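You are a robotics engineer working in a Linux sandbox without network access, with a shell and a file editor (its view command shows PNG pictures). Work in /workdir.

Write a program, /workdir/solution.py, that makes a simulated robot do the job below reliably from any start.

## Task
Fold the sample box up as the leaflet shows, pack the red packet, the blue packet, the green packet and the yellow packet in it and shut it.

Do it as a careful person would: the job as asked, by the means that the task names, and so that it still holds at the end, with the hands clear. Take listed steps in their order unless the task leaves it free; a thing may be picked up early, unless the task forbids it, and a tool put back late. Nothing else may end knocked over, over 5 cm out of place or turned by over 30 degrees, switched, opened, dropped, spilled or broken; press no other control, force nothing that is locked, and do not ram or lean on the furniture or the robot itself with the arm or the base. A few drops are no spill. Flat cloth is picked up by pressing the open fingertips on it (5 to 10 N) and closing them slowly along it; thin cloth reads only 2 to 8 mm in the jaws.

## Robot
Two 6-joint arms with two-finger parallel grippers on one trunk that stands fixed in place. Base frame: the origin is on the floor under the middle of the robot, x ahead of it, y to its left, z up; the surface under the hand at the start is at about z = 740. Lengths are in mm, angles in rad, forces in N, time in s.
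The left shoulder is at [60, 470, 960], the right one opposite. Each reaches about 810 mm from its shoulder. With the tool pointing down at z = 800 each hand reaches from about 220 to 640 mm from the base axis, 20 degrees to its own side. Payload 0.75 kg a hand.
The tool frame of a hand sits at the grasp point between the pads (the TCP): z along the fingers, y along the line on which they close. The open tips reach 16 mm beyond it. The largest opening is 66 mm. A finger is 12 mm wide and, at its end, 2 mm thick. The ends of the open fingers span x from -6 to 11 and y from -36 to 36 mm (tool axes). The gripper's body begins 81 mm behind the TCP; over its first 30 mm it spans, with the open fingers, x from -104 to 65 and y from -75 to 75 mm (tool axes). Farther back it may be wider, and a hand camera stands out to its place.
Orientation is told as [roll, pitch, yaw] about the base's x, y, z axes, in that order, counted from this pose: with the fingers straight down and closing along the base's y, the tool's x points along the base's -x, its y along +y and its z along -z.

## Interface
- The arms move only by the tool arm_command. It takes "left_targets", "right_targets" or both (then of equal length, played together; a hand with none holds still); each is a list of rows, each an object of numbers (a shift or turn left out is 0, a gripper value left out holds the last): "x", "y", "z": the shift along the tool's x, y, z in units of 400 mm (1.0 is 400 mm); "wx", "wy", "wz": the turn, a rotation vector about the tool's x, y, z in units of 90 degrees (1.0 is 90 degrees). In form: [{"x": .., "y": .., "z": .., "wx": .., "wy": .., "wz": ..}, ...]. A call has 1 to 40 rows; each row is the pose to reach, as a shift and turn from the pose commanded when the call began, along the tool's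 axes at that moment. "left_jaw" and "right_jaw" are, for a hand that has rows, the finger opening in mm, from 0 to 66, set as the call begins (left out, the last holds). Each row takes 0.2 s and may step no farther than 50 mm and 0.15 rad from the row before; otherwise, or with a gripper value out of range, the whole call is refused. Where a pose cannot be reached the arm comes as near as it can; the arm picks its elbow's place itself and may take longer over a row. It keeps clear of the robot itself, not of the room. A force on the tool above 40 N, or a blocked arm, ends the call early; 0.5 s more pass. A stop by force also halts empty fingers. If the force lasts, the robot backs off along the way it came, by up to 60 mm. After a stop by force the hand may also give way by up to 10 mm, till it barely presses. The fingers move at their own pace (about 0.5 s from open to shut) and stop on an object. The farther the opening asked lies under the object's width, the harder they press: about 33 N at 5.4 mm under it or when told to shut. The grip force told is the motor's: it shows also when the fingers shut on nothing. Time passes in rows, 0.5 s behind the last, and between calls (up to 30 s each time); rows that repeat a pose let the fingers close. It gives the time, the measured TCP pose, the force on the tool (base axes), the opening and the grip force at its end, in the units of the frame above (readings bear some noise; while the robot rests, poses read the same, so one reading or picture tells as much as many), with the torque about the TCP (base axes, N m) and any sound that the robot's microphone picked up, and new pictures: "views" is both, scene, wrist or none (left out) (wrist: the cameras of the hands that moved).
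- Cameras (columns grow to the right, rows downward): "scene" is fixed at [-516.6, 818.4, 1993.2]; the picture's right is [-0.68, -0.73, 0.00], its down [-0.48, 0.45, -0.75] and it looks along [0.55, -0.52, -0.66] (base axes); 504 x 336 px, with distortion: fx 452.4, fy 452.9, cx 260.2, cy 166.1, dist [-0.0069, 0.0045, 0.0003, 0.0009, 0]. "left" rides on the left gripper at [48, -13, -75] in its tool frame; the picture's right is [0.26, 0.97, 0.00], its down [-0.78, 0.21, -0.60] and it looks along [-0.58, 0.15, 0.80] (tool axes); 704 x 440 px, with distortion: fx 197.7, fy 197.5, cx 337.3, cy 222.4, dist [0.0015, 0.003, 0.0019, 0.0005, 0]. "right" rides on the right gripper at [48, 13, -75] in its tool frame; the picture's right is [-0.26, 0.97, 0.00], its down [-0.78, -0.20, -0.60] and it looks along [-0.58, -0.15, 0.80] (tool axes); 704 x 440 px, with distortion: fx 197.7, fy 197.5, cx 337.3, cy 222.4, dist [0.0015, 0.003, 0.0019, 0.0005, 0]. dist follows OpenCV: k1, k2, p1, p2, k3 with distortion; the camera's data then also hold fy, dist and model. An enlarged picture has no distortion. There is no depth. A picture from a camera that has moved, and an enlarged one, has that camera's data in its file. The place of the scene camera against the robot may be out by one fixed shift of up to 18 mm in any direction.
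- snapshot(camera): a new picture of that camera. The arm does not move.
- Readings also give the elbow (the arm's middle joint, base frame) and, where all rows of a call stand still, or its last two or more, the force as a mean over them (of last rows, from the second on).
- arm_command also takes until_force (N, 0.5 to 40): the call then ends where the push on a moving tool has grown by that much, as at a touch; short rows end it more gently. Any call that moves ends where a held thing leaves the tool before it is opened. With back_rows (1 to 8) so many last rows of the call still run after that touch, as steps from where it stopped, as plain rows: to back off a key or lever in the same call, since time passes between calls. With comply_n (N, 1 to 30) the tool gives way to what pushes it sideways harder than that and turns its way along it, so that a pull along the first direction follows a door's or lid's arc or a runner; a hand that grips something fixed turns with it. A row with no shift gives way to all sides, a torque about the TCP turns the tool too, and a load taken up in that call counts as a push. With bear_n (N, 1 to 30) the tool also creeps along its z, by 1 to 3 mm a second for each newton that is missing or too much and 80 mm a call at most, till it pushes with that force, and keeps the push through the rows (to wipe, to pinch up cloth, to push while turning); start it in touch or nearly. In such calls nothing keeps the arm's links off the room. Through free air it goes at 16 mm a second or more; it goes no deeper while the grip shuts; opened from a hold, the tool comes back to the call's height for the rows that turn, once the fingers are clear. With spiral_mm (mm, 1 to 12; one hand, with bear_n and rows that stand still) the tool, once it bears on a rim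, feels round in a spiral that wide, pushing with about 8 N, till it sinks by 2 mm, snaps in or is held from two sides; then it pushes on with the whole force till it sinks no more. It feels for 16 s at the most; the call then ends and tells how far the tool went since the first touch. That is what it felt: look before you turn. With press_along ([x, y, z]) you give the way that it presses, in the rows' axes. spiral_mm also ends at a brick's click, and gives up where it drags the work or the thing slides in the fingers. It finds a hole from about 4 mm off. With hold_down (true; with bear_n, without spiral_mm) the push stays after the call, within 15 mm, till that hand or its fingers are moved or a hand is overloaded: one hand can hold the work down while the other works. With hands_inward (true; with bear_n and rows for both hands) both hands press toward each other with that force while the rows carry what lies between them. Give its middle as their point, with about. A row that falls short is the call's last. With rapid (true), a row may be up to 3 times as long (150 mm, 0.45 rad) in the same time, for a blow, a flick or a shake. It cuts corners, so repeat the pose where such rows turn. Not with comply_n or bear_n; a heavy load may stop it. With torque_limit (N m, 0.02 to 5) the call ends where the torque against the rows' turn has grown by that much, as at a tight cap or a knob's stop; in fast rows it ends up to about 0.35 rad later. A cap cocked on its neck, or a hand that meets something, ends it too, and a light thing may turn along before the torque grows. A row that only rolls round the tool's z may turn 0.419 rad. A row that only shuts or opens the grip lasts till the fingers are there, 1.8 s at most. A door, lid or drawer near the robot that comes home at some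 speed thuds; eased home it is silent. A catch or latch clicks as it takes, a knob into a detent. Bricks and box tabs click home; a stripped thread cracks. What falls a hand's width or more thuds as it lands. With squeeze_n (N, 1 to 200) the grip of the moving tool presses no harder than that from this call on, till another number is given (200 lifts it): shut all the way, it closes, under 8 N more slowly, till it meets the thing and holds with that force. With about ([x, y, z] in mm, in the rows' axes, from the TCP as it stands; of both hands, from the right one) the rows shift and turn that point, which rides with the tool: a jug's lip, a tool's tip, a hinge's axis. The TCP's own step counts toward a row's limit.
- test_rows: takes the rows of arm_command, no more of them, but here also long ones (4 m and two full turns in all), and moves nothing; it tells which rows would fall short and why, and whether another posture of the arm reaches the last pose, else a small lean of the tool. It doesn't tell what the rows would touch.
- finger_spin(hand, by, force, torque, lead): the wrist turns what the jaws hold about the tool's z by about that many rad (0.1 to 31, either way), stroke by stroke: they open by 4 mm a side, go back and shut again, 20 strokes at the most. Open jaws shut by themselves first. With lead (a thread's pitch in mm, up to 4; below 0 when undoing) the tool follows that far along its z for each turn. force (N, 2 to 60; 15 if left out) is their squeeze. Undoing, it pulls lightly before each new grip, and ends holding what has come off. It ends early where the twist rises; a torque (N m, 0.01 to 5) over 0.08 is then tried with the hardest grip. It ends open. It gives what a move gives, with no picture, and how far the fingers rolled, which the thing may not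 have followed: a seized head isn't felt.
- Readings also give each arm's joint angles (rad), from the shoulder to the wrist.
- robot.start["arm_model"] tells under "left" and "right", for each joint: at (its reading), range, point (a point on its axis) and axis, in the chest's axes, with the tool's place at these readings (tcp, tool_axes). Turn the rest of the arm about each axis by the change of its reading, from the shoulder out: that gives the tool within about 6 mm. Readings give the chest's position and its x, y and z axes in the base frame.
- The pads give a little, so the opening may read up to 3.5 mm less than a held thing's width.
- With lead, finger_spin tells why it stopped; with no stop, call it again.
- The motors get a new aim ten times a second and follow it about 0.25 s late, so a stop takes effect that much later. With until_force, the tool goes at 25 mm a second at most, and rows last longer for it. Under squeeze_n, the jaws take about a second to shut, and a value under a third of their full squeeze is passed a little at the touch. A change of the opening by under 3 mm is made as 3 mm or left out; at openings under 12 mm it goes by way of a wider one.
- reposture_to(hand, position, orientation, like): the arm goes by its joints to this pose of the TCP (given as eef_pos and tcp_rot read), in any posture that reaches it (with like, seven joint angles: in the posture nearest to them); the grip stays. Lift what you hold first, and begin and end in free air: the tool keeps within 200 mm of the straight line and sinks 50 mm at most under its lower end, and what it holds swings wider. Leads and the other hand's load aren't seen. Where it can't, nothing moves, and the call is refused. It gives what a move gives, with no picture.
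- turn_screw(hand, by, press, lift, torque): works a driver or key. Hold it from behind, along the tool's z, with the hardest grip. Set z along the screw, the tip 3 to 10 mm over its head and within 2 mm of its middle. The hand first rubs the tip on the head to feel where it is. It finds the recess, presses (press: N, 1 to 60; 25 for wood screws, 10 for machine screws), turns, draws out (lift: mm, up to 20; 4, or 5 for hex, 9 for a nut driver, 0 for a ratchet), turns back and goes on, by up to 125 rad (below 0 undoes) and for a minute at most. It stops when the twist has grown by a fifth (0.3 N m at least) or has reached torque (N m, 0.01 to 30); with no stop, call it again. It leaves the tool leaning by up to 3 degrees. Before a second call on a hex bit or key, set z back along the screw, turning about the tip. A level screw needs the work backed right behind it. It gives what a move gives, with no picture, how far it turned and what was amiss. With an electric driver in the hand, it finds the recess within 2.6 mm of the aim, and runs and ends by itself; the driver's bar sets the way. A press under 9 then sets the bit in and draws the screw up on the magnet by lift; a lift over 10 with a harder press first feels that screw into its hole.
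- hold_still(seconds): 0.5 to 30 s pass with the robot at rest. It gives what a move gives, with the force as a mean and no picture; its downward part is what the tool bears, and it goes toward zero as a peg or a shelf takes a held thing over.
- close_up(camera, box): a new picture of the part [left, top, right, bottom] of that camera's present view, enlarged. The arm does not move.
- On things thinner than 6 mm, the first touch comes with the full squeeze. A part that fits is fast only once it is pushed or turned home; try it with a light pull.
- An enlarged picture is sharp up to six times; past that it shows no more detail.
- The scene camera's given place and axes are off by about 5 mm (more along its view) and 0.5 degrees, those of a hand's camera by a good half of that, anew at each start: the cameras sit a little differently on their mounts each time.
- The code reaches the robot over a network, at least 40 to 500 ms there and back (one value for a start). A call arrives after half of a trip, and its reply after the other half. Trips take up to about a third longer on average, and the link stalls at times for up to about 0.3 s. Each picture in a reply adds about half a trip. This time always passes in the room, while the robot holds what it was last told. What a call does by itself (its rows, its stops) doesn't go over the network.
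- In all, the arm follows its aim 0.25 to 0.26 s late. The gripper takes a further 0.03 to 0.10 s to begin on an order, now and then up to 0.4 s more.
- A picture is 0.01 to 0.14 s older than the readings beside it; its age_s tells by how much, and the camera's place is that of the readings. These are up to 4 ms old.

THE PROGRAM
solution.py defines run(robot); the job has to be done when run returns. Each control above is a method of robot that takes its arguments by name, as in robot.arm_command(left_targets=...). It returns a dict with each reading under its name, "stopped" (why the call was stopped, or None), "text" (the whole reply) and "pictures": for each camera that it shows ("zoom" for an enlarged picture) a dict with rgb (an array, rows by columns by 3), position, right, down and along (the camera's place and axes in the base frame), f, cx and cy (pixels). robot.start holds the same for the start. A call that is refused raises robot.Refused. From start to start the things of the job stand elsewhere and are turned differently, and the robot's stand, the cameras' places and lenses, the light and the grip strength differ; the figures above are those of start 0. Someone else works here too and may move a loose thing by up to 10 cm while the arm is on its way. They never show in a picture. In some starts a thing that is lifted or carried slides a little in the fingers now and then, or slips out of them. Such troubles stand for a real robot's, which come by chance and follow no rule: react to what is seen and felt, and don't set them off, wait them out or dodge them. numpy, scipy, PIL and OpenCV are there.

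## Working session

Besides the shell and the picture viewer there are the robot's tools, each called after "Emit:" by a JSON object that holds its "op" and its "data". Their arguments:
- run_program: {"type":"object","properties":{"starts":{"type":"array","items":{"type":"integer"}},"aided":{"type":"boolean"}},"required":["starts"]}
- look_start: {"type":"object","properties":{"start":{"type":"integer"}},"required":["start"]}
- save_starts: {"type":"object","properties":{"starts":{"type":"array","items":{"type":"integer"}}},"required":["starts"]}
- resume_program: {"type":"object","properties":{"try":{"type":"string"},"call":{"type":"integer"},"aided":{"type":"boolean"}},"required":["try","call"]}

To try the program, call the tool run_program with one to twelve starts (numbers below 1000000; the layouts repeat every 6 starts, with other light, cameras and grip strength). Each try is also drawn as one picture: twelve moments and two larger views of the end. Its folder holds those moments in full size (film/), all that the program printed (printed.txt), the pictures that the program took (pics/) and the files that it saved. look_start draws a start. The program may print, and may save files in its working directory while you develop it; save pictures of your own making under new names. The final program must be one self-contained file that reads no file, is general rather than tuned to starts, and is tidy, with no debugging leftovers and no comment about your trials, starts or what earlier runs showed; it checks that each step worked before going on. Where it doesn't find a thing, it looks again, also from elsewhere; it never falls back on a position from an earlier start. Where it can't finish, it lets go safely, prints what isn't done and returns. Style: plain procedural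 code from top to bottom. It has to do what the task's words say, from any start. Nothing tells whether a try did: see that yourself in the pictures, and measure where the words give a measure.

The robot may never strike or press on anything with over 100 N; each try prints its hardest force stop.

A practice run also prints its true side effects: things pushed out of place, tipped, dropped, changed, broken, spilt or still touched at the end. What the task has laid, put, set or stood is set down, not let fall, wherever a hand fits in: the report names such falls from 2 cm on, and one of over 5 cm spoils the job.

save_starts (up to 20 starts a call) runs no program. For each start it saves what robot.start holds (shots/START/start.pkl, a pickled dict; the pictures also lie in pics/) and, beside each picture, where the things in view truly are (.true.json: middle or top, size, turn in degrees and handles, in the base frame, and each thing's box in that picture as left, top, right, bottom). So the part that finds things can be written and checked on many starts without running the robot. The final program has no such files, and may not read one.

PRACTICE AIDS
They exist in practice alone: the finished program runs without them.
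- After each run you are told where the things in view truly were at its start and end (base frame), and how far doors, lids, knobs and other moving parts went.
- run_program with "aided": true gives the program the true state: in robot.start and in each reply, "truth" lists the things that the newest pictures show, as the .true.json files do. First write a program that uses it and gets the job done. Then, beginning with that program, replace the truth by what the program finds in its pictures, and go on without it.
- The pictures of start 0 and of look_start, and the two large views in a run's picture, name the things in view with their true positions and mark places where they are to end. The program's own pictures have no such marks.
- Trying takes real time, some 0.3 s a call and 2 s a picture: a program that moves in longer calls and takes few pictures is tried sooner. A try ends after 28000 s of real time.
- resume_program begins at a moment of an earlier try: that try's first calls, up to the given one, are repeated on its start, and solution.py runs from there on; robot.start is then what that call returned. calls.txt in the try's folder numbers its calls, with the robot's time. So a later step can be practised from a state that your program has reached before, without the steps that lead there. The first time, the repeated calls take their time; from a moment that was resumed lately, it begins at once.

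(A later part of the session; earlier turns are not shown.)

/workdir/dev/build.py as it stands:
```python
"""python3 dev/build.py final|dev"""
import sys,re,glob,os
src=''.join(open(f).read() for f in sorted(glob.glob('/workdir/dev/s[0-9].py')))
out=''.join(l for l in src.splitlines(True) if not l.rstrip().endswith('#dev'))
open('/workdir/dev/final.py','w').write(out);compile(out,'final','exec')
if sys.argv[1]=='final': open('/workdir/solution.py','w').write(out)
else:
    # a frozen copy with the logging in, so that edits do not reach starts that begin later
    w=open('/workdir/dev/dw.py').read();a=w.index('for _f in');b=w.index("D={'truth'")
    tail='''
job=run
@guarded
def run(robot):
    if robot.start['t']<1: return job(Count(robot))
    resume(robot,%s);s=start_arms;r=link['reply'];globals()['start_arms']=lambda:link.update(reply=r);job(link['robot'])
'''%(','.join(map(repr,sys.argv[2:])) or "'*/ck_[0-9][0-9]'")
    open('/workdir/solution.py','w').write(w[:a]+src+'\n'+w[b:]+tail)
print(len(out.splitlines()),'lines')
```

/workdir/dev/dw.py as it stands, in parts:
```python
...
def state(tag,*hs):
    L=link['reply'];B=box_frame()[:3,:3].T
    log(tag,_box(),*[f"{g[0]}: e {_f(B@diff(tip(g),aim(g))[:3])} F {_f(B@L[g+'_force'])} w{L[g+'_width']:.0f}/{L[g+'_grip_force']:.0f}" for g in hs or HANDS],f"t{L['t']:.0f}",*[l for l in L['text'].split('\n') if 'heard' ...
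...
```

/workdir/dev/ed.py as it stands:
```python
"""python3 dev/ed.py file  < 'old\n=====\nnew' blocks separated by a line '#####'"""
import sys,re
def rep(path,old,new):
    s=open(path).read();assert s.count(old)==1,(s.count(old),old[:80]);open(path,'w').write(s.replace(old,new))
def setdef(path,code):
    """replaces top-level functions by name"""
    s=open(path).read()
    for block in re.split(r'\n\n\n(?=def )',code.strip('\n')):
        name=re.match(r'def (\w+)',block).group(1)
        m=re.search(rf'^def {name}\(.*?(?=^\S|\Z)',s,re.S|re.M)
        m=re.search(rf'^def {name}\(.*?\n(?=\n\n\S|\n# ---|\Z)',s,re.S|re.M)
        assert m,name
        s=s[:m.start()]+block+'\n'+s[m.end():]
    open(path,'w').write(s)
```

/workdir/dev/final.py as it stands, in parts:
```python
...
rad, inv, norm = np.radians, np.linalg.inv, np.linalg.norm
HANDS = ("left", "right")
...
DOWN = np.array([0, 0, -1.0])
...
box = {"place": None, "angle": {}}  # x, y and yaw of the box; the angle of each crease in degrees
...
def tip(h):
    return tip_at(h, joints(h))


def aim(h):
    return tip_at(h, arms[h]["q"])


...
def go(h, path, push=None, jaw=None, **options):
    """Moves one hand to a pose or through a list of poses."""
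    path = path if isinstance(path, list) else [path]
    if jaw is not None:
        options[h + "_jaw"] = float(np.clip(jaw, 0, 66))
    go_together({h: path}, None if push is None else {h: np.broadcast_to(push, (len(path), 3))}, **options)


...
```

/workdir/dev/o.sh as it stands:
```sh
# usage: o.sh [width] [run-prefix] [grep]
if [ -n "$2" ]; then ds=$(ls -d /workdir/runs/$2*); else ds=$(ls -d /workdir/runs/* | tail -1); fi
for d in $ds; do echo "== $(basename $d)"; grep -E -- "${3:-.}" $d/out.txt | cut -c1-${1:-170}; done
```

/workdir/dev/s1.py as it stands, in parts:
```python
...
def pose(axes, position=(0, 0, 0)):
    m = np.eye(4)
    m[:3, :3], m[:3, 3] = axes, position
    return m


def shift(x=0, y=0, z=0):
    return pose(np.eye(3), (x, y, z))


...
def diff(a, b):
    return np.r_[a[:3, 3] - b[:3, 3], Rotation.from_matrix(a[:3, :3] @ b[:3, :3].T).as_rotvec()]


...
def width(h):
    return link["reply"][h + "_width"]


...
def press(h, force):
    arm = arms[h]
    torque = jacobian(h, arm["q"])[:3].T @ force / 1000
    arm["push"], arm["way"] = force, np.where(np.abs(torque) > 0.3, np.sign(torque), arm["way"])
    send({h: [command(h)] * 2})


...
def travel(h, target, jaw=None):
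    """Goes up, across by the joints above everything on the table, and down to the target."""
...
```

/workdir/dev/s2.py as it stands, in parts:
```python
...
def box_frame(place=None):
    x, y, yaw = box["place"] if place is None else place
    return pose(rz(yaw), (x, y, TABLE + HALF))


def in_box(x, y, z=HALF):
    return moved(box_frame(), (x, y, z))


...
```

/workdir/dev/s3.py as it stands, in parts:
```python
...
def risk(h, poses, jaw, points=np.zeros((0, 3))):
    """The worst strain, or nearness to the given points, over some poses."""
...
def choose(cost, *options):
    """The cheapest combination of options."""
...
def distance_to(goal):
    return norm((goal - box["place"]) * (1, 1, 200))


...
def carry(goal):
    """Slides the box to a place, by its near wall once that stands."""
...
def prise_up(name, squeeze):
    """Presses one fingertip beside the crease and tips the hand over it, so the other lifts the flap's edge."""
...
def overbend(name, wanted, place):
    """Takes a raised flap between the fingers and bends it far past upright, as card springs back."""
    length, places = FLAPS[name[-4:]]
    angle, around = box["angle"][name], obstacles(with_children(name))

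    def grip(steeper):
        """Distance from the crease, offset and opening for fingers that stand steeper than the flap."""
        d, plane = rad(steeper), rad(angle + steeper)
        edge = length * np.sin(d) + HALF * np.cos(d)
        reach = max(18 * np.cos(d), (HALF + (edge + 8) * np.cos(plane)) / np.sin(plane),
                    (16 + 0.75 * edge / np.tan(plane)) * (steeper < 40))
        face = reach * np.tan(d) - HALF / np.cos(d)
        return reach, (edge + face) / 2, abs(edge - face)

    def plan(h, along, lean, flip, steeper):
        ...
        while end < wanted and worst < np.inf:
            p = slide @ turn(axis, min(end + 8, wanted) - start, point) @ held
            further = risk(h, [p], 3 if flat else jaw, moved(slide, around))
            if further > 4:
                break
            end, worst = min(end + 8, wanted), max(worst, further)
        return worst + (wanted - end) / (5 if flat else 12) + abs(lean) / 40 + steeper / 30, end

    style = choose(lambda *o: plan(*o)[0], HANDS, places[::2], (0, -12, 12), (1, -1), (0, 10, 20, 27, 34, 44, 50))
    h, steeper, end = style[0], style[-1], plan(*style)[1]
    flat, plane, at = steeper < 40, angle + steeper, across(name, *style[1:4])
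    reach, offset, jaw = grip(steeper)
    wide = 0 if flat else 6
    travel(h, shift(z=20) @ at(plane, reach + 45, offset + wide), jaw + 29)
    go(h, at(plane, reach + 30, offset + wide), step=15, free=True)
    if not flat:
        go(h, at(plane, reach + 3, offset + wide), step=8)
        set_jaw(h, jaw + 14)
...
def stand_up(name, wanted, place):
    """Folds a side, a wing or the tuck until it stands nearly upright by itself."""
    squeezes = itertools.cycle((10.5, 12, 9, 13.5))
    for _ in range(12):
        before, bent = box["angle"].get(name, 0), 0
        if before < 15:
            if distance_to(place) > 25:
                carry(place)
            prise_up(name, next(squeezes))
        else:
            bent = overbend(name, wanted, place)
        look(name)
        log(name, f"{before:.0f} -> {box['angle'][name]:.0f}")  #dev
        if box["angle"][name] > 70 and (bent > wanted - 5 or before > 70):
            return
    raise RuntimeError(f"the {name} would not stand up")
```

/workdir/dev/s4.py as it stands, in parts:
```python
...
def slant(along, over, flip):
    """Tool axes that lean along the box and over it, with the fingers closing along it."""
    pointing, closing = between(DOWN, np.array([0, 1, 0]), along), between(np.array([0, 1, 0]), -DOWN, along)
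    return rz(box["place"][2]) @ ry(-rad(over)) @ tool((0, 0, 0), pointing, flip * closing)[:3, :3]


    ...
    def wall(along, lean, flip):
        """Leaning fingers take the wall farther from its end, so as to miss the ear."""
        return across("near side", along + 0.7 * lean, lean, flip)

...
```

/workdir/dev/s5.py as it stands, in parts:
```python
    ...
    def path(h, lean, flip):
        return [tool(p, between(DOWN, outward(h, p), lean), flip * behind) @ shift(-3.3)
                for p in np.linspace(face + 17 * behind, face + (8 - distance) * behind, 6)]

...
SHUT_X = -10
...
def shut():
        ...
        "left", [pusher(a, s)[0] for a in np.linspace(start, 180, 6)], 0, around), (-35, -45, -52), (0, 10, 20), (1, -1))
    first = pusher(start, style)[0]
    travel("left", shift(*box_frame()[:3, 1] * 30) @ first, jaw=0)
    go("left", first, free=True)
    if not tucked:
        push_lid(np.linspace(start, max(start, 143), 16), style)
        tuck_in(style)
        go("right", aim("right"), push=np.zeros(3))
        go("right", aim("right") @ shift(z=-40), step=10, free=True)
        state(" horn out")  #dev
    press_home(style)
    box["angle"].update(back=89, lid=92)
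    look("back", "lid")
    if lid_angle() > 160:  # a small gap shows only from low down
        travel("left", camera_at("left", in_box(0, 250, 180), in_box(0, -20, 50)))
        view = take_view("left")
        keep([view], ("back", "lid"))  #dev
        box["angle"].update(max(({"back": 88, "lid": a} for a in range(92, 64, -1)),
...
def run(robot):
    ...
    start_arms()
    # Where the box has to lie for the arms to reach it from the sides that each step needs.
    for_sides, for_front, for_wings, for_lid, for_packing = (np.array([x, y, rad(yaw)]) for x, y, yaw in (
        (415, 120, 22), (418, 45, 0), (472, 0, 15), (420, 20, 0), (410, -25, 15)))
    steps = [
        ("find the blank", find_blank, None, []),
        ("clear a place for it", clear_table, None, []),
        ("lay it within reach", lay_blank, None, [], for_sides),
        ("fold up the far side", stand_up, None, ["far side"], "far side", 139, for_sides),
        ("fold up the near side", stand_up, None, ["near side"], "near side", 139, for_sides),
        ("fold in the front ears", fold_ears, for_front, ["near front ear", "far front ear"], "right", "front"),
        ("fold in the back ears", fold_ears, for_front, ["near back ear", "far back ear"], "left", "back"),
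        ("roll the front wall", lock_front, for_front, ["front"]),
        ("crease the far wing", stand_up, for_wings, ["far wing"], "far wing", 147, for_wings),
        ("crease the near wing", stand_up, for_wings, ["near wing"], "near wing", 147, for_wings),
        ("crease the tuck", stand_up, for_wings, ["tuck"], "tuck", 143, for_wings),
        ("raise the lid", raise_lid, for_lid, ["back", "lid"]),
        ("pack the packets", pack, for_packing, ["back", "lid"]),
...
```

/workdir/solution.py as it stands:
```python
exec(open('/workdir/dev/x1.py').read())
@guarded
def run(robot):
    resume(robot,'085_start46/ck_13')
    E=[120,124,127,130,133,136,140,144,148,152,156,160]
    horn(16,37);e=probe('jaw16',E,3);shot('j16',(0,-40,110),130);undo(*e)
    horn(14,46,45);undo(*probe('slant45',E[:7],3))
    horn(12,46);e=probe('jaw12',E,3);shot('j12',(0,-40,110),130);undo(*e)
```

```bash
cd /workdir && cat > /tmp/e.py <<'EOF'
import sys;sys.path.insert(0,'/workdir/dev')
from ed import *
setdef('/workdir/dev/s5.py','''
def brace_front():
    """Sets the right fingers astride the front wall: they hold the box, and the upper one is a ramp for the tuck."""
    def stance(over, flip, jaw=14, height=39):
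        return pose(slant(33, over, flip), in_box(SHUT_X, -83.5, height)) @ shift(-3.3, flip * jaw / 2, -1)

    style = choose(lambda over, flip: over / 10 + risk("right", [stance(over, flip, 24)], 24), (0, 5, 10), (1, -1))
    backwards = box_frame()[:3, 1]
    travel("right", shift(*backwards * -25) @ stance(*style, 24, 46), jaw=24)
    # The lower finger nudges the box, so that the upper one comes down inside the wall.
    box["place"] = box["place"] + 4 * backwards
    go("right", stance(*style, 24, 46), step=6, rest=1, free=True, squeeze_n=200)
    state(" nudged", "right")  #dev
    go("right", stance(*style, 24), step=3, rest=1)
    state(" lowered", "right")  #dev
    go("right", stance(*style), jaw=12, rest=2)
    state(" astride", "right")  #dev
    press("right", 14 * DOWN + 3 * backwards)
    state(" horn", "right")  #dev
    slip = diff(tip("right"), stance(*style))[:3]
    if norm(slip) > 18:
        raise RuntimeError("the fingers missed the front wall")
    box["place"] = box["place"] + slip * (0.7, 0.7, 0)
''')
EOF
python3 /tmp/e.py && python3 dev/build.py dev '085*/ck_[0-9][0-9]' '082*/ck_[0-9][0-9]' '080*/ck_[0-9][0-9]' && grep -h "checkpoint 13" runs/08[0125]*/out.txt | paste - <(ls -d runs/08[0125]* | while read d; do grep -q "checkpoint 13" $d/out.txt && echo $d; done)
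```

```text
1719 lines
checkpoint 13 call 655 t1682	runs/080_start31
checkpoint 13 call 494 t1246	runs/080_start32
checkpoint 13 call 597 t1485	runs/080_start33
checkpoint 13 call 638 t1508	runs/081_start34
checkpoint 13 call 522 t1371	runs/081_start35
checkpoint 13 call 557 t1379	runs/081_start36
checkpoint 13 call 488 t1267	runs/081_start38
checkpoint 13 call 792 t1968	runs/081_start40
checkpoint 13 call 588 t1447	runs/081_start41
checkpoint 13 call 469 t1187	runs/082_start42
checkpoint 13 call 805 t2283	runs/082_start43
checkpoint 13 call 877 t2018	runs/082_start45
checkpoint 13 call 502 t1284	runs/085_start42
checkpoint 13 call 664 t1707	runs/085_start46
```

Emit:
{"op": "resume_program", "data": {"try": "085_start46", "call": 664, "aided": true}}

```text
start 46: the program ran to its end; ended at 1800 s after 36 calls; force stops 0; side effects: none; picture: runs/088_start46/film.png
truly, at the start (base frame, mm): sample box middle [369.0, 242.0, 741.0], turned 43.0 degrees; red packet middle [400.0, -16.0, 753.0], turned 22.0 degrees; sample box inside top [368.0, 243.0, 743.0], turned 43.0 degrees; blue packet middle [493.0, -61.0, 753.0], turned 70.0 degrees; green packet middle [516.0, 71.0, 753.0], turned 43.0 degrees; yellow packet middle [564.0, 16.0, 753.0], turned 44.0 degrees; sample box right side middle [462.0, 328.0, 741.0], turned to 0.0 degrees (shut 90.0, open 0.0); sample box right front ear middle [535.0, 250.0, 741.0], turned to -0.0 degrees (shut 90.0, open 0.0); sample box front wall middle [442.0, 164.0, 741.0], turned to -0.0 degrees (shut 90.0, open 0.0); sample box wall top middle [461.0, 143.0, 741.0], turned to -0.0 degrees (shut 90.0, open 0.0); leaflet middle [546.0, 482.0, 873.0], turned -43.0 degrees; sample box right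 back ear middle [390.0, 406.0, 741.0], turned to 0.0 degrees (shut 90.0, open 0.0); sample box inner wall middle [480.0, 123.0, 741.0], turned to -0.0 degrees (shut 90.0, open 0.0); sample box back wall middle [297.0, 320.0, 741.0], turned to -0.0 degrees (shut 90.0, open 0.0); sample box left side middle [276.0, 156.0, 741.0], turned to 0.0 degrees (shut 90.0, open 0.0); sample box left front ear middle [350.0, 77.0, 741.0], turned to -0.0 degrees (shut 90.0, open 0.0)
truly, at the end (base frame, mm): sample box wall top middle [426.0, -104.0, 792.0], turned to 88.3 degrees (shut 90.0, open 0.0); sample box lid flap middle [424.0, -96.0, 773.0], turned to 87.6 degrees (shut 90.0, open 0.0); sample box front wall middle [427.0, -108.0, 767.0], turned to 89.4 degrees (shut 90.0, open 0.0); sample box lid middle [403.0, -22.0, 792.0], turned to 91.9 degrees (shut 90.0, open 0.0); sample box left lid wing middle [310.0, -52.0, 773.0], turned to 87.9 degrees (shut 90.0, open 0.0); sample box right side middle [503.0, -1.0, 767.0], turned to 89.6 degrees (shut 90.0, open 0.0); sample box left side middle [307.0, -56.0, 767.0], turned to 89.6 degrees (shut 90.0, open 0.0); sample box back wall middle [383.0, 51.0, 767.0], turned to 87.4 degrees (shut 90.0, open 0.0); leaflet middle [546.0, 482.0, 873.0], turned -43.0 degrees
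truly, parts that move: sample box right side turns from 90 (shut) to 0 (open) degrees: 0 at the start, 0 to 137.3 on the way, 89.6 at the end; sample box right front ear turns from 90 (shut) to 0 (open) degrees: -0 at the start, -4 to 138.9 on the way, 89.6 at the end; sample box front wall turns from 90 (shut) to 0 (open) degrees: -0 at the start, -4.8 to 90.8 on the way, 89.4 at the end; sample box wall top turns from 90 (shut) to 0 (open) degrees: -0 at the start, -0.8 to 98.2 on the way, 88.3 at the end; sample box right back ear turns from 90 (shut) to 0 (open) degrees: 0 at the start, -4.2 to 137.7 on the way, 89.4 at the end; sample box inner wall turns from 90 (shut) to 0 (open) degrees: -0 at the start, -0.2 to 108.9 on the way, 90.8 at the end; sample box back wall turns from 90 (shut) to 0 (open) degrees: -0 at the start, -2 to 89.7 on the way, 87.4 at the end; sample box left side turns from 90 (shut) to 0 (open) degrees: 0 at the start, 0 to 136.9 on the way, 89.6 at the end
The box is folded, packed and shut.
```

```bash
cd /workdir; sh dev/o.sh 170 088
```

```text
== 088_start46
resume /workdir/runs/085_start46/ck_13.pkl -0.4
=== STEP 13 shut the box
checkpoint 13 call 664 t1708
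  choose brace_front (0, 1) 0.0
 nudged  box 408,-26,15 r: e 2,-2,-1 F -6,-3,1 w24/0 t1716
 lowered  box 408,-24,16 r: e 3,1,2 F -0,-1,2 w24/0 t1718
 astride back=30 box 407,-19,15 r: e 1,5,2 F 1,2,4 w12/2 t1719
 horn  box 407,-20,15 r: e -1,5,-2 F 4,0,14 w14/8 t1721
  choose shut (-35, 0, 1) 0.8
 143 lid=52 nw=87 fw=87 box 406,-20,15 l: e -2,-1,-0 F -2,7,2 w0/12 r: e -1,5,-2 F 4,-0,14 w14/8 t1735
 149 lid=58 box 406,-20,15 l: e -2,-0,0 F -2,6,2 w0/12 r: e -1,5,-2 F 4,-1,13 w14/9 t1737
 155 lid=64 tuck=92 box 406,-20,15 l: e -2,-1,-1 F -3,7,3 w0/12 r: e -1,5,-2 F 3,-1,13 w14/9 t1738
 160 lid=67 tuck=97 box 406,-20,15 z743 tilt1 l: e -2,-1,3 F -3,9,8 w0/12 r: e -1,4,-2 F 2,-3,15 w14/9 t1739
 164 lid=74 tuck=102 box 406,-20,15 l: e -2,-0,-3 F -2,5,4 w0/12 r: e -1,5,-3 F 3,-1,13 w14/10 t1741
 166 lid=77 tuck=103 box 406,-20,15 l: e -2,1,-5 F -2,4,3 w0/12 r: e -1,5,-3 F 3,-1,14 w14/10 t1742
 168 lid=80 box 406,-20,15 l: e -2,2,-6 F -2,7,5 w0/12 r: e -1,5,-3 F 2,-1,14 w14/10 t1743
STOP stopped in row 4 (right hand): the held thing left the tool; the commanded pose is now the measured one []
 horn out back=87 lid=83 tuck=92 box 406,-30,16 l: e -4,0,-7 F -2,3,1 w0/12 r: e -1,2,4 F 1,1,-2 w11/0 t1748
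 home 4 back=88 lid=89 tuck=90 nw=88 box 406,-30,16 l: e -2,-5,4 F -1,1,2 w0/12 t1750
 home 8 lid=91 tuck=88 box 406,-30,16 l: e -3,-3,-1 F -0,2,3 w0/12 t1751
 home 11  box 406,-30,16 l: e -3,-2,-2 F 1,-1,4 w0/13 t1752
 home 14 lid=94 tuck=86 box 405,-29,16 l: e -3,-0,-7 F 0,-1,4 w0/12 t1754
 ease 6 back=90 lid=93 tuck=87 box 405,-29,16 l: e -3,3,-7 F -3,7,3 w0/12 t1768
 ease 10 lid=92 fw=88 box 405,-29,16 l: e 1,1,-1 F -2,7,2 w0/12 t1769
 ease 14  box 405,-29,16 l: e 3,-3,8 F -3,7,1 w0/12 t1770
 ease 22  box 405,-29,16 l: e 2,-3,9 F -3,8,2 w0/12 t1773
look err 2.1,-1.0,-0.3 nbe-4 top-6 inner+7 back-3 lid-7 nw-3 fw-2 | 0.0 |  box 405,-29,16 c697 t1788 r1388 cpu2
low err 2.1,-1.0,-0.3 nbe-9 fbe-7 top-6 inner+7 nw-3 fw-2 | 0.01 | nbe=89 fbe=89 back=87 box 405,-29,16 c699 t1795 r1392 cpu2
DONE
```

Emit:
{"op": "resume_program", "data": {"try": "082_start42", "call": 469, "aided": true}}

```text
start 42: the program ran to its end; ended at 1279 s after 36 calls; force stops 0; side effects: none; picture: runs/089_start42/film.png
truly, at the start (base frame, mm): sample box middle [478.0, 32.0, 741.0], turned -2.0 degrees; red packet middle [391.0, -224.0, 753.0], turned 9.0 degrees; sample box inside top [478.0, 34.0, 743.0], turned -2.0 degrees; blue packet middle [383.0, -301.0, 753.0], turned -2.0 degrees; green packet middle [496.0, -220.0, 753.0], turned 4.0 degrees; yellow packet middle [574.0, -291.0, 753.0], turned -6.0 degrees; sample box left side middle [351.0, 37.0, 741.0], turned to 0.0 degrees (shut 90.0, open 0.0); sample box left back ear middle [356.0, 144.0, 741.0], turned to 0.0 degrees (shut 90.0, open 0.0); sample box left front ear middle [347.0, -70.0, 741.0], turned to -0.0 degrees (shut 90.0, open 0.0); sample box inner wall middle [471.0,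 -131.0, 741.0], turned to -0.0 degrees (shut 90.0, open 0.0); sample box wall top middle [472.0, -103.0, 741.0], turned to -0.0 degrees (shut 90.0, open 0.0); sample box back wall middle [482.0, 139.0, 741.0], turned to -0.0 degrees (shut 90.0, open 0.0); sample box front wall middle [474.0, -74.0, 741.0], turned to -0.0 degrees (shut 90.0, open 0.0); sample box left lid wing middle [370.0, 248.0, 741.0], turned to 0.0 degrees (shut 90.0, open 0.0); sample box lid middle [486.0, 240.0, 741.0], turned to 0.0 degrees (shut 90.0, open 0.0); sample box right front ear middle [600.0, -80.0, 741.0], turned to -0.0 degrees (shut 90.0, open 0.0)
truly, at the end (base frame, mm): sample box wall top middle [437.0, -107.0, 792.0], turned to 86.7 degrees (shut 90.0, open 0.0); sample box lid flap middle [435.0, -99.0, 774.0], turned to 88.0 degrees (shut 90.0, open 0.0); sample box front wall middle [438.0, -110.0, 767.0], turned to 89.4 degrees (shut 90.0, open 0.0); sample box lid middle [415.0, -24.0, 793.0], turned to 91.5 degrees (shut 90.0, open 0.0); sample box left lid wing middle [321.0, -53.0, 774.0], turned to 87.9 degrees (shut 90.0, open 0.0); sample box left side middle [318.0, -57.0, 767.0], turned to 89.7 degrees (shut 90.0, open 0.0); sample box right side middle [515.0, -4.0, 767.0], turned to 89.6 degrees (shut 90.0, open 0.0); sample box back wall middle [395.0, 49.0, 767.0], turned to 87.4 degrees (shut 90.0, open 0.0)
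truly, parts that move: sample box left side turns from 90 (shut) to 0 (open) degrees: 0 at the start, 0 to 137.2 on the way, 89.7 at the end; sample box left back ear turns from 90 (shut) to 0 (open) degrees: 0 at the start, -3.9 to 143 on the way, 89.4 at the end; sample box left front ear turns from 90 (shut) to 0 (open) degrees: -0 at the start, -3.8 to 144.5 on the way, 89.6 at the end; sample box inner wall turns from 90 (shut) to 0 (open) degrees: -0 at the start, -0 to 107.5 on the way, 92.4 at the end; sample box wall top turns from 90 (shut) to 0 (open) degrees: -0 at the start, -0.5 to 98.3 on the way, 86.7 at the end; sample box back wall turns from 90 (shut) to 0 (open) degrees: -0 at the start, -1.8 to 90.3 on the way, 87.4 at the end; sample box front wall turns from 90 (shut) to 0 (open) degrees: -0 at the start, -4.1 to 90.5 on the way, 89.4 at the end; sample box left lid wing turns from 90 (shut) to 0 (open) degrees: 0 at the start, 0 to 146.7 on the way, 87.9 at the end
The box is folded, packed and shut.
```

```bash
cd /workdir && sh dev/o.sh 150 089 'nudged|lowered|astride|horn|^ 1[4-8][0-9]|low err|MISHAP|DONE'
```

```text
== 089_start42
 nudged  box 417,-20,15 r: e 1,-2,0 F -6,-2,1 w25/0 t1196
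 lowered  box 417,-19,15 r: e 1,-1,1 F -2,-2,2 w25/0 t1198
 astride back=30 box 415,-13,15 r: e 0,4,2 F 2,2,2 w12/1 t1199
 horn  box 415,-15,14 r: e -2,4,-2 F 5,-2,14 w14/9 t1200
 143 lid=52 box 415,-14,15 l: e -3,-1,-1 F -2,5,2 w0/3 r: e -2,5,-3 F 4,-1,14 w14/10 t1215
 149 lid=58 box 415,-14,15 l: e -3,-1,-0 F -2,5,2 w0/3 r: e -2,5,-3 F 3,-0,14 w14/10 t1216
 155 lid=63 tuck=90 box 415,-14,15 l: e -2,-0,1 F -2,7,3 w0/3 r: e -2,5,-3 F 4,-1,14 w14/10 t1217
 160 lid=69 tuck=97 box 415,-14,15 l: e -3,-1,-0 F -2,6,5 w0/3 r: e -2,5,-3 F 4,-0,13 w14/10 t1219
 164 lid=74 tuck=101 box 415,-14,15 l: e -2,0,-2 F -2,4,5 w0/3 r: e -2,5,-3 F 3,-1,13 w14/10 t1220
 166 lid=76 tuck=103 box 414,-14,15 l: e -3,1,-3 F -1,5,3 w0/3 r: e -2,5,-3 F 2,-0,14 w14/10 t1221
 168 lid=80 tuck=101 box 414,-14,15 l: e -3,2,-6 F -2,5,4 w0/3 r: e -3,5,-2 F 3,-2,14 w14/10 t1222
 horn out back=87 lid=82 tuck=92 box 417,-31,15 l: e -4,1,-6 F -2,5,1 w0/4 r: e 1,0,4 F 1,1,-2 w10/0 t1227
low err -0.4,-0.4,0.5 nbe-9 fbe-8 top-5 inner+6 tuck-2 | 0.0 | nbe=89 fbe=89 box 417,-31,15 c504 t1273 r1022 cpu2
DONE
```

```bash
cd /workdir && sh dev/o.sh 150 085_start45 'STEP|side [0-9-]|choose (overb|prise)|MISHAP|look err|NOT' | tail -42
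```

```text
== 085_start45
=== STEP 0 find the blank
look err 0.0,0.0,0.0  | 0.04 |  box 424,-20,-6 c39 t100 r61 cpu4
=== STEP 1 clear a place for it
=== STEP 2 lay it within reach
look err -1.1,-0.5,-0.1  | 0.03 |  box 418,107,18 c61 t145 r101 cpu5
look err 0.0,0.1,-0.4  | 0.04 |  box 411,120,22 c79 t181 r127 cpu5
look err 0.0,0.0,0.0  | 0.04 |  box 411,120,22 c112 t262 r177 cpu7
=== STEP 3 fold up the far side
  choose prise_up ('left', 25, 1, 54) 0.0
look err 0.1,0.4,-0.0  | 0.02 |  box 410,120,22 c126 t295 r204 cpu7
far side -0 -> 8
  choose prise_up ('left', 25, 1, 54) 0.0
look err 0.3,0.3,0.0  | 0.04 | fs=34 box 403,117,22 c143 t336 r236 cpu8
far side 8 -> 34
  choose overbend ('left', 55, 0, 1, 44) 3.7
look err 0.2,-0.1,-0.3  | 0.13 | fs=59 box 410,112,23 c159 t371 r264 cpu8
far side 34 -> 59
  choose overbend ('left', 55, 0, 1, 20) 0.7
look err -0.1,-0.2,0.1  | 0.03 | fs=81 ffe=-1 fbe=-1 box 409,121,21 c172 t405 r293 cpu9
far side 59 -> 82
=== STEP 4 fold up the near side
  choose prise_up ('left', 0, -1, 54) 0.0
look err 0.4,-0.2,0.2  | 0.08 |  box 407,123,21 c186 t438 r320 cpu9
near side -0 -> -1
  choose prise_up ('left', 0, -1, 54) 0.0
look err 0.3,0.5,0.2  | 0.05 |  box 409,123,21 c200 t470 r346 cpu10
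near side -1 -> 16
  choose overbend ('left', -55, 0, 1, 0) inf
MISHAP stand_up there is no room for the hand c200
look err 0.3,0.4,0.2  | 0.02 |  box 409,123,21 c202 t470 r348 cpu10
  choose overbend ('left', -55, 0, 1, 0) inf
MISHAP stand_up there is no room for the hand c202
look err 0.3,0.4,0.2  | 0.01 |  box 409,123,21 c204 t470 r349 cpu10
  choose overbend ('left', -55, 0, 1, 0) inf
MISHAP stand_up there is no room for the hand c204
look err 0.4,0.3,0.2  | 0.03 |  box 409,123,21 c206 t470 r351 cpu10
  choose overbend ('left', -55, 0, 1, 0) inf
MISHAP stand_up there is no room for the hand c206
NOT DONE fold up the near side
```

```bash
cd /workdir && cat dev/prs.py; grep -h -E "^(near|far) (side|wing) [0-9-]+ ->|^tuck [0-9-]+ ->" runs/08[0125]*/out.txt | awk '{k=$1" "$2; if($1=="tuck"){k="tuck";a=$2;b=$4}else{a=$3;b=$5}; s[k]=s[k]" "a">"b} END{for(k in s) print k": "s[k]"\n"}'
```

```text
import re,glob,sys,collections
rows=[]
for pat in sys.argv[1:]:
  for f in sorted(glob.glob('/workdir/runs/'+pat+'/out.txt')):
    L=open(f).read().split('\n');cur=None
    for l in L:
        m=re.search(r"choose prise_up \('(\w+)', (-?\d+), (-?\d), (\d+)\)",l)
        if m: cur=dict(run=f.split('/')[-2],h=m[1],along=int(m[2]),flip=int(m[3]),top=int(m[4]))
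        if cur is None: continue
        m=re.search(r"^  squeeze .*e (\S+) F (\S+) w(\d+)/(\d+)",l)
        if m: cur.update(e=m[1],w=int(m[3]))
        m=re.search(r"^  N([\d.]+) (?:\w+=(-?\d+))?.*F (\S+) w(\d+)/(\d+)",l)
        if m: cur.update(N=float(m[1]),a=m[2],F=m[3],g=int(m[5]))
        m=re.search(r"^([a-z ]+) (-?\d+) -> (-?\d+)",l)
        if m: cur.update(name=m[1],b=int(m[2]),r=int(m[3]));rows.append(cur);cur=None
def tab(key):
    d=collections.defaultdict(list)
    for r in rows: d[key(r)].append(r['r']>=15)
    print('; '.join(f'{k} {sum(v)}/{len(v)}' for k,v in sorted(d.items(),key=str)))
tab(lambda r:r['name']);tab(lambda r:r.get('N'));tab(lambda r:(r['name'],r['h'][0],r['along'],r['flip']));tab(lambda r:r['run'][4:])
tab(lambda r:(r['name'][-4:],r.get('N')));tab(lambda r:min(r['b'],4)//2)
near side:  -0>0 0>30 30>67 67>80 -0>-0 -0>31 31>65 65>80 -1>29 29>70 70>81 0>31 31>67 67>81 -1>30 30>66 66>81 -1>18 18>52 52>81 -0>30 30>66 66>80 0>20 20>51 51>81 -1>2 2>34 34>68 68>81 -0>23 23>67 67>81 -1>21 21>69 69>81 -0>13 13>34 34>69 69>81 -1>3 3>33 33>66 66>81 -0>-1 -1>16 0>31 31>66 66>81

tuck:  0>-0 -0>0 0>-1 -1>-0 -0>1 1>1 1>4 4>27 27>54 54>85 -0>11 11>36 36>86 -0>28 28>63 63>88 0>25 25>59 59>88 0>7 7>26 26>63 63>86 1>10 10>30 30>62 62>87 0>1 1>26 26>60 60>87 -0>27 27>60 60>87 0>1 1>9 9>33 33>63 63>87 1>25 25>60 60>87 0>-1 -1>-1 -1>0 0>-2 -2>0 0>-1 -1>0 0>27 27>70 70>82 -0>0 0>3 3>31 31>69 69>87 1>10 10>33 33>67 67>85 0>18 18>55 55>87

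far wing:  -0>29 29>64 64>87 -1>42 42>88 -1>-3 -3>-1 -1>-1 -1>2 2>48 48>88 0>2 2>38 38>88 -1>2 2>46 46>88 -1>9 9>49 49>87 -0>45 45>88 0>0 0>6 6>41 41>87 -1>-1 -1>2 2>45 45>88 -0>35 35>88 -1>-0 -0>43 43>87 -1>-1 -1>-1 -1>-0 -0>5 5>32 32>60 60>85 -0>42 42>87 0>0 0>15 15>43 43>88

far side:  -0>23 23>73 73>82 -0>4 4>32 32>67 67>82 -0>2 2>32 32>65 65>82 -0>0 0>8 8>38 38>81 -0>7 7>33 33>64 64>82 -0>17 17>62 62>82 -0>25 25>68 68>82 0>9 9>33 33>62 62>81 -0>0 0>4 4>32 32>65 65>82 -0>28 28>58 58>81 -0>0 0>0 0>1 1>3 3>30 30>67 67>82 0>0 0>0 0>0 0>0 0>1 1>1 1>1 1>1 1>1 1>1 1>0 0>1 1>0 0>-0 -0>1 1>10 10>36 36>82 -0>28 28>71 71>82 -0>8 8>34 34>59 59>82 -0>24 24>67 67>82

near wing:  -0>-1 -1>33 33>68 68>86 0>43 43>88 1>40 40>86 0>42 42>88 -0>41 41>87 -0>-0 -0>32 32>68 68>86 -0>42 42>87 0>-1 -1>-1 -1>-1 -1>-0 -0>0 0>-0 -0>1 1>-0 -0>-0 -0>31 31>69 69>86 0>2 2>43 43>86 -0>40 40>89 0>1 1>-1 -1>-0 -0>0 0>-1 -1>0 0>-1 -1>1 1>1 1>43 43>87 1>32 32>72 72>85 -0>35 35>87 -0>35 35>86
```

```bash
cd /workdir && cat > /tmp/e.py <<'EOF'
import sys;sys.path.insert(0,'/workdir/dev')
from ed import *
p='/workdir/dev/s3.py'
rep(p,'''    """Takes a raised flap between the fingers and bends it far past upright, as card springs back."""
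''','''    """Takes a raised flap between the fingers and bends it far past upright, as card springs back.

    Returns how far it was bent: 0 when the flap lies too low to be taken.
    """
''')
rep(p,'''    style = choose(lambda *o: plan(*o)[0], HANDS, places[::2], (0, -12, 12), (1, -1), (0, 10, 20, 27, 34, 44, 50))
''','''    options = HANDS, places[::2], (0, -12, 12), (1, -1), (0, 10, 20, 27, 34, 44, 50)
    if angle < 16 or angle < 30 and all(plan(*o)[0] > 12 for o in itertools.product(*options)):
        return 0
    style = choose(lambda *o: plan(*o)[0], *options)
''')
rep(p,'''        before, bent = box["angle"].get(name, 0), 0
        if before < 15:
            if distance_to(place) > 25:
                carry(place)
            prise_up(name, next(squeezes))
        else:
            bent = overbend(name, wanted, place)
''','''        before = box["angle"].setdefault(name, 0)
        bent = overbend(name, wanted, place)
        if not bent:
            if distance_to(place) > 25:
                carry(place)
            prise_up(name, next(squeezes))
''')
p='/workdir/dev/s5.py'
rep(p,'''stand_up, None, ["far side"]''','''stand_up, for_sides, ["far side"]''')
rep(p,'''stand_up, None, ["near side"]''','''stand_up, for_sides, ["near side"]''')
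rep(p,'''        go("right", aim("right") @ shift(z=-40), step=10, free=True)
''','''        go("right", aim("right") @ shift(z=-40), jaw=width("right") + 5, step=10, free=True)
''')
EOF
python3 /tmp/e.py && python3 dev/build.py dev '09*/ck_[0-9][0-9]'
```

```text
1724 lines
```

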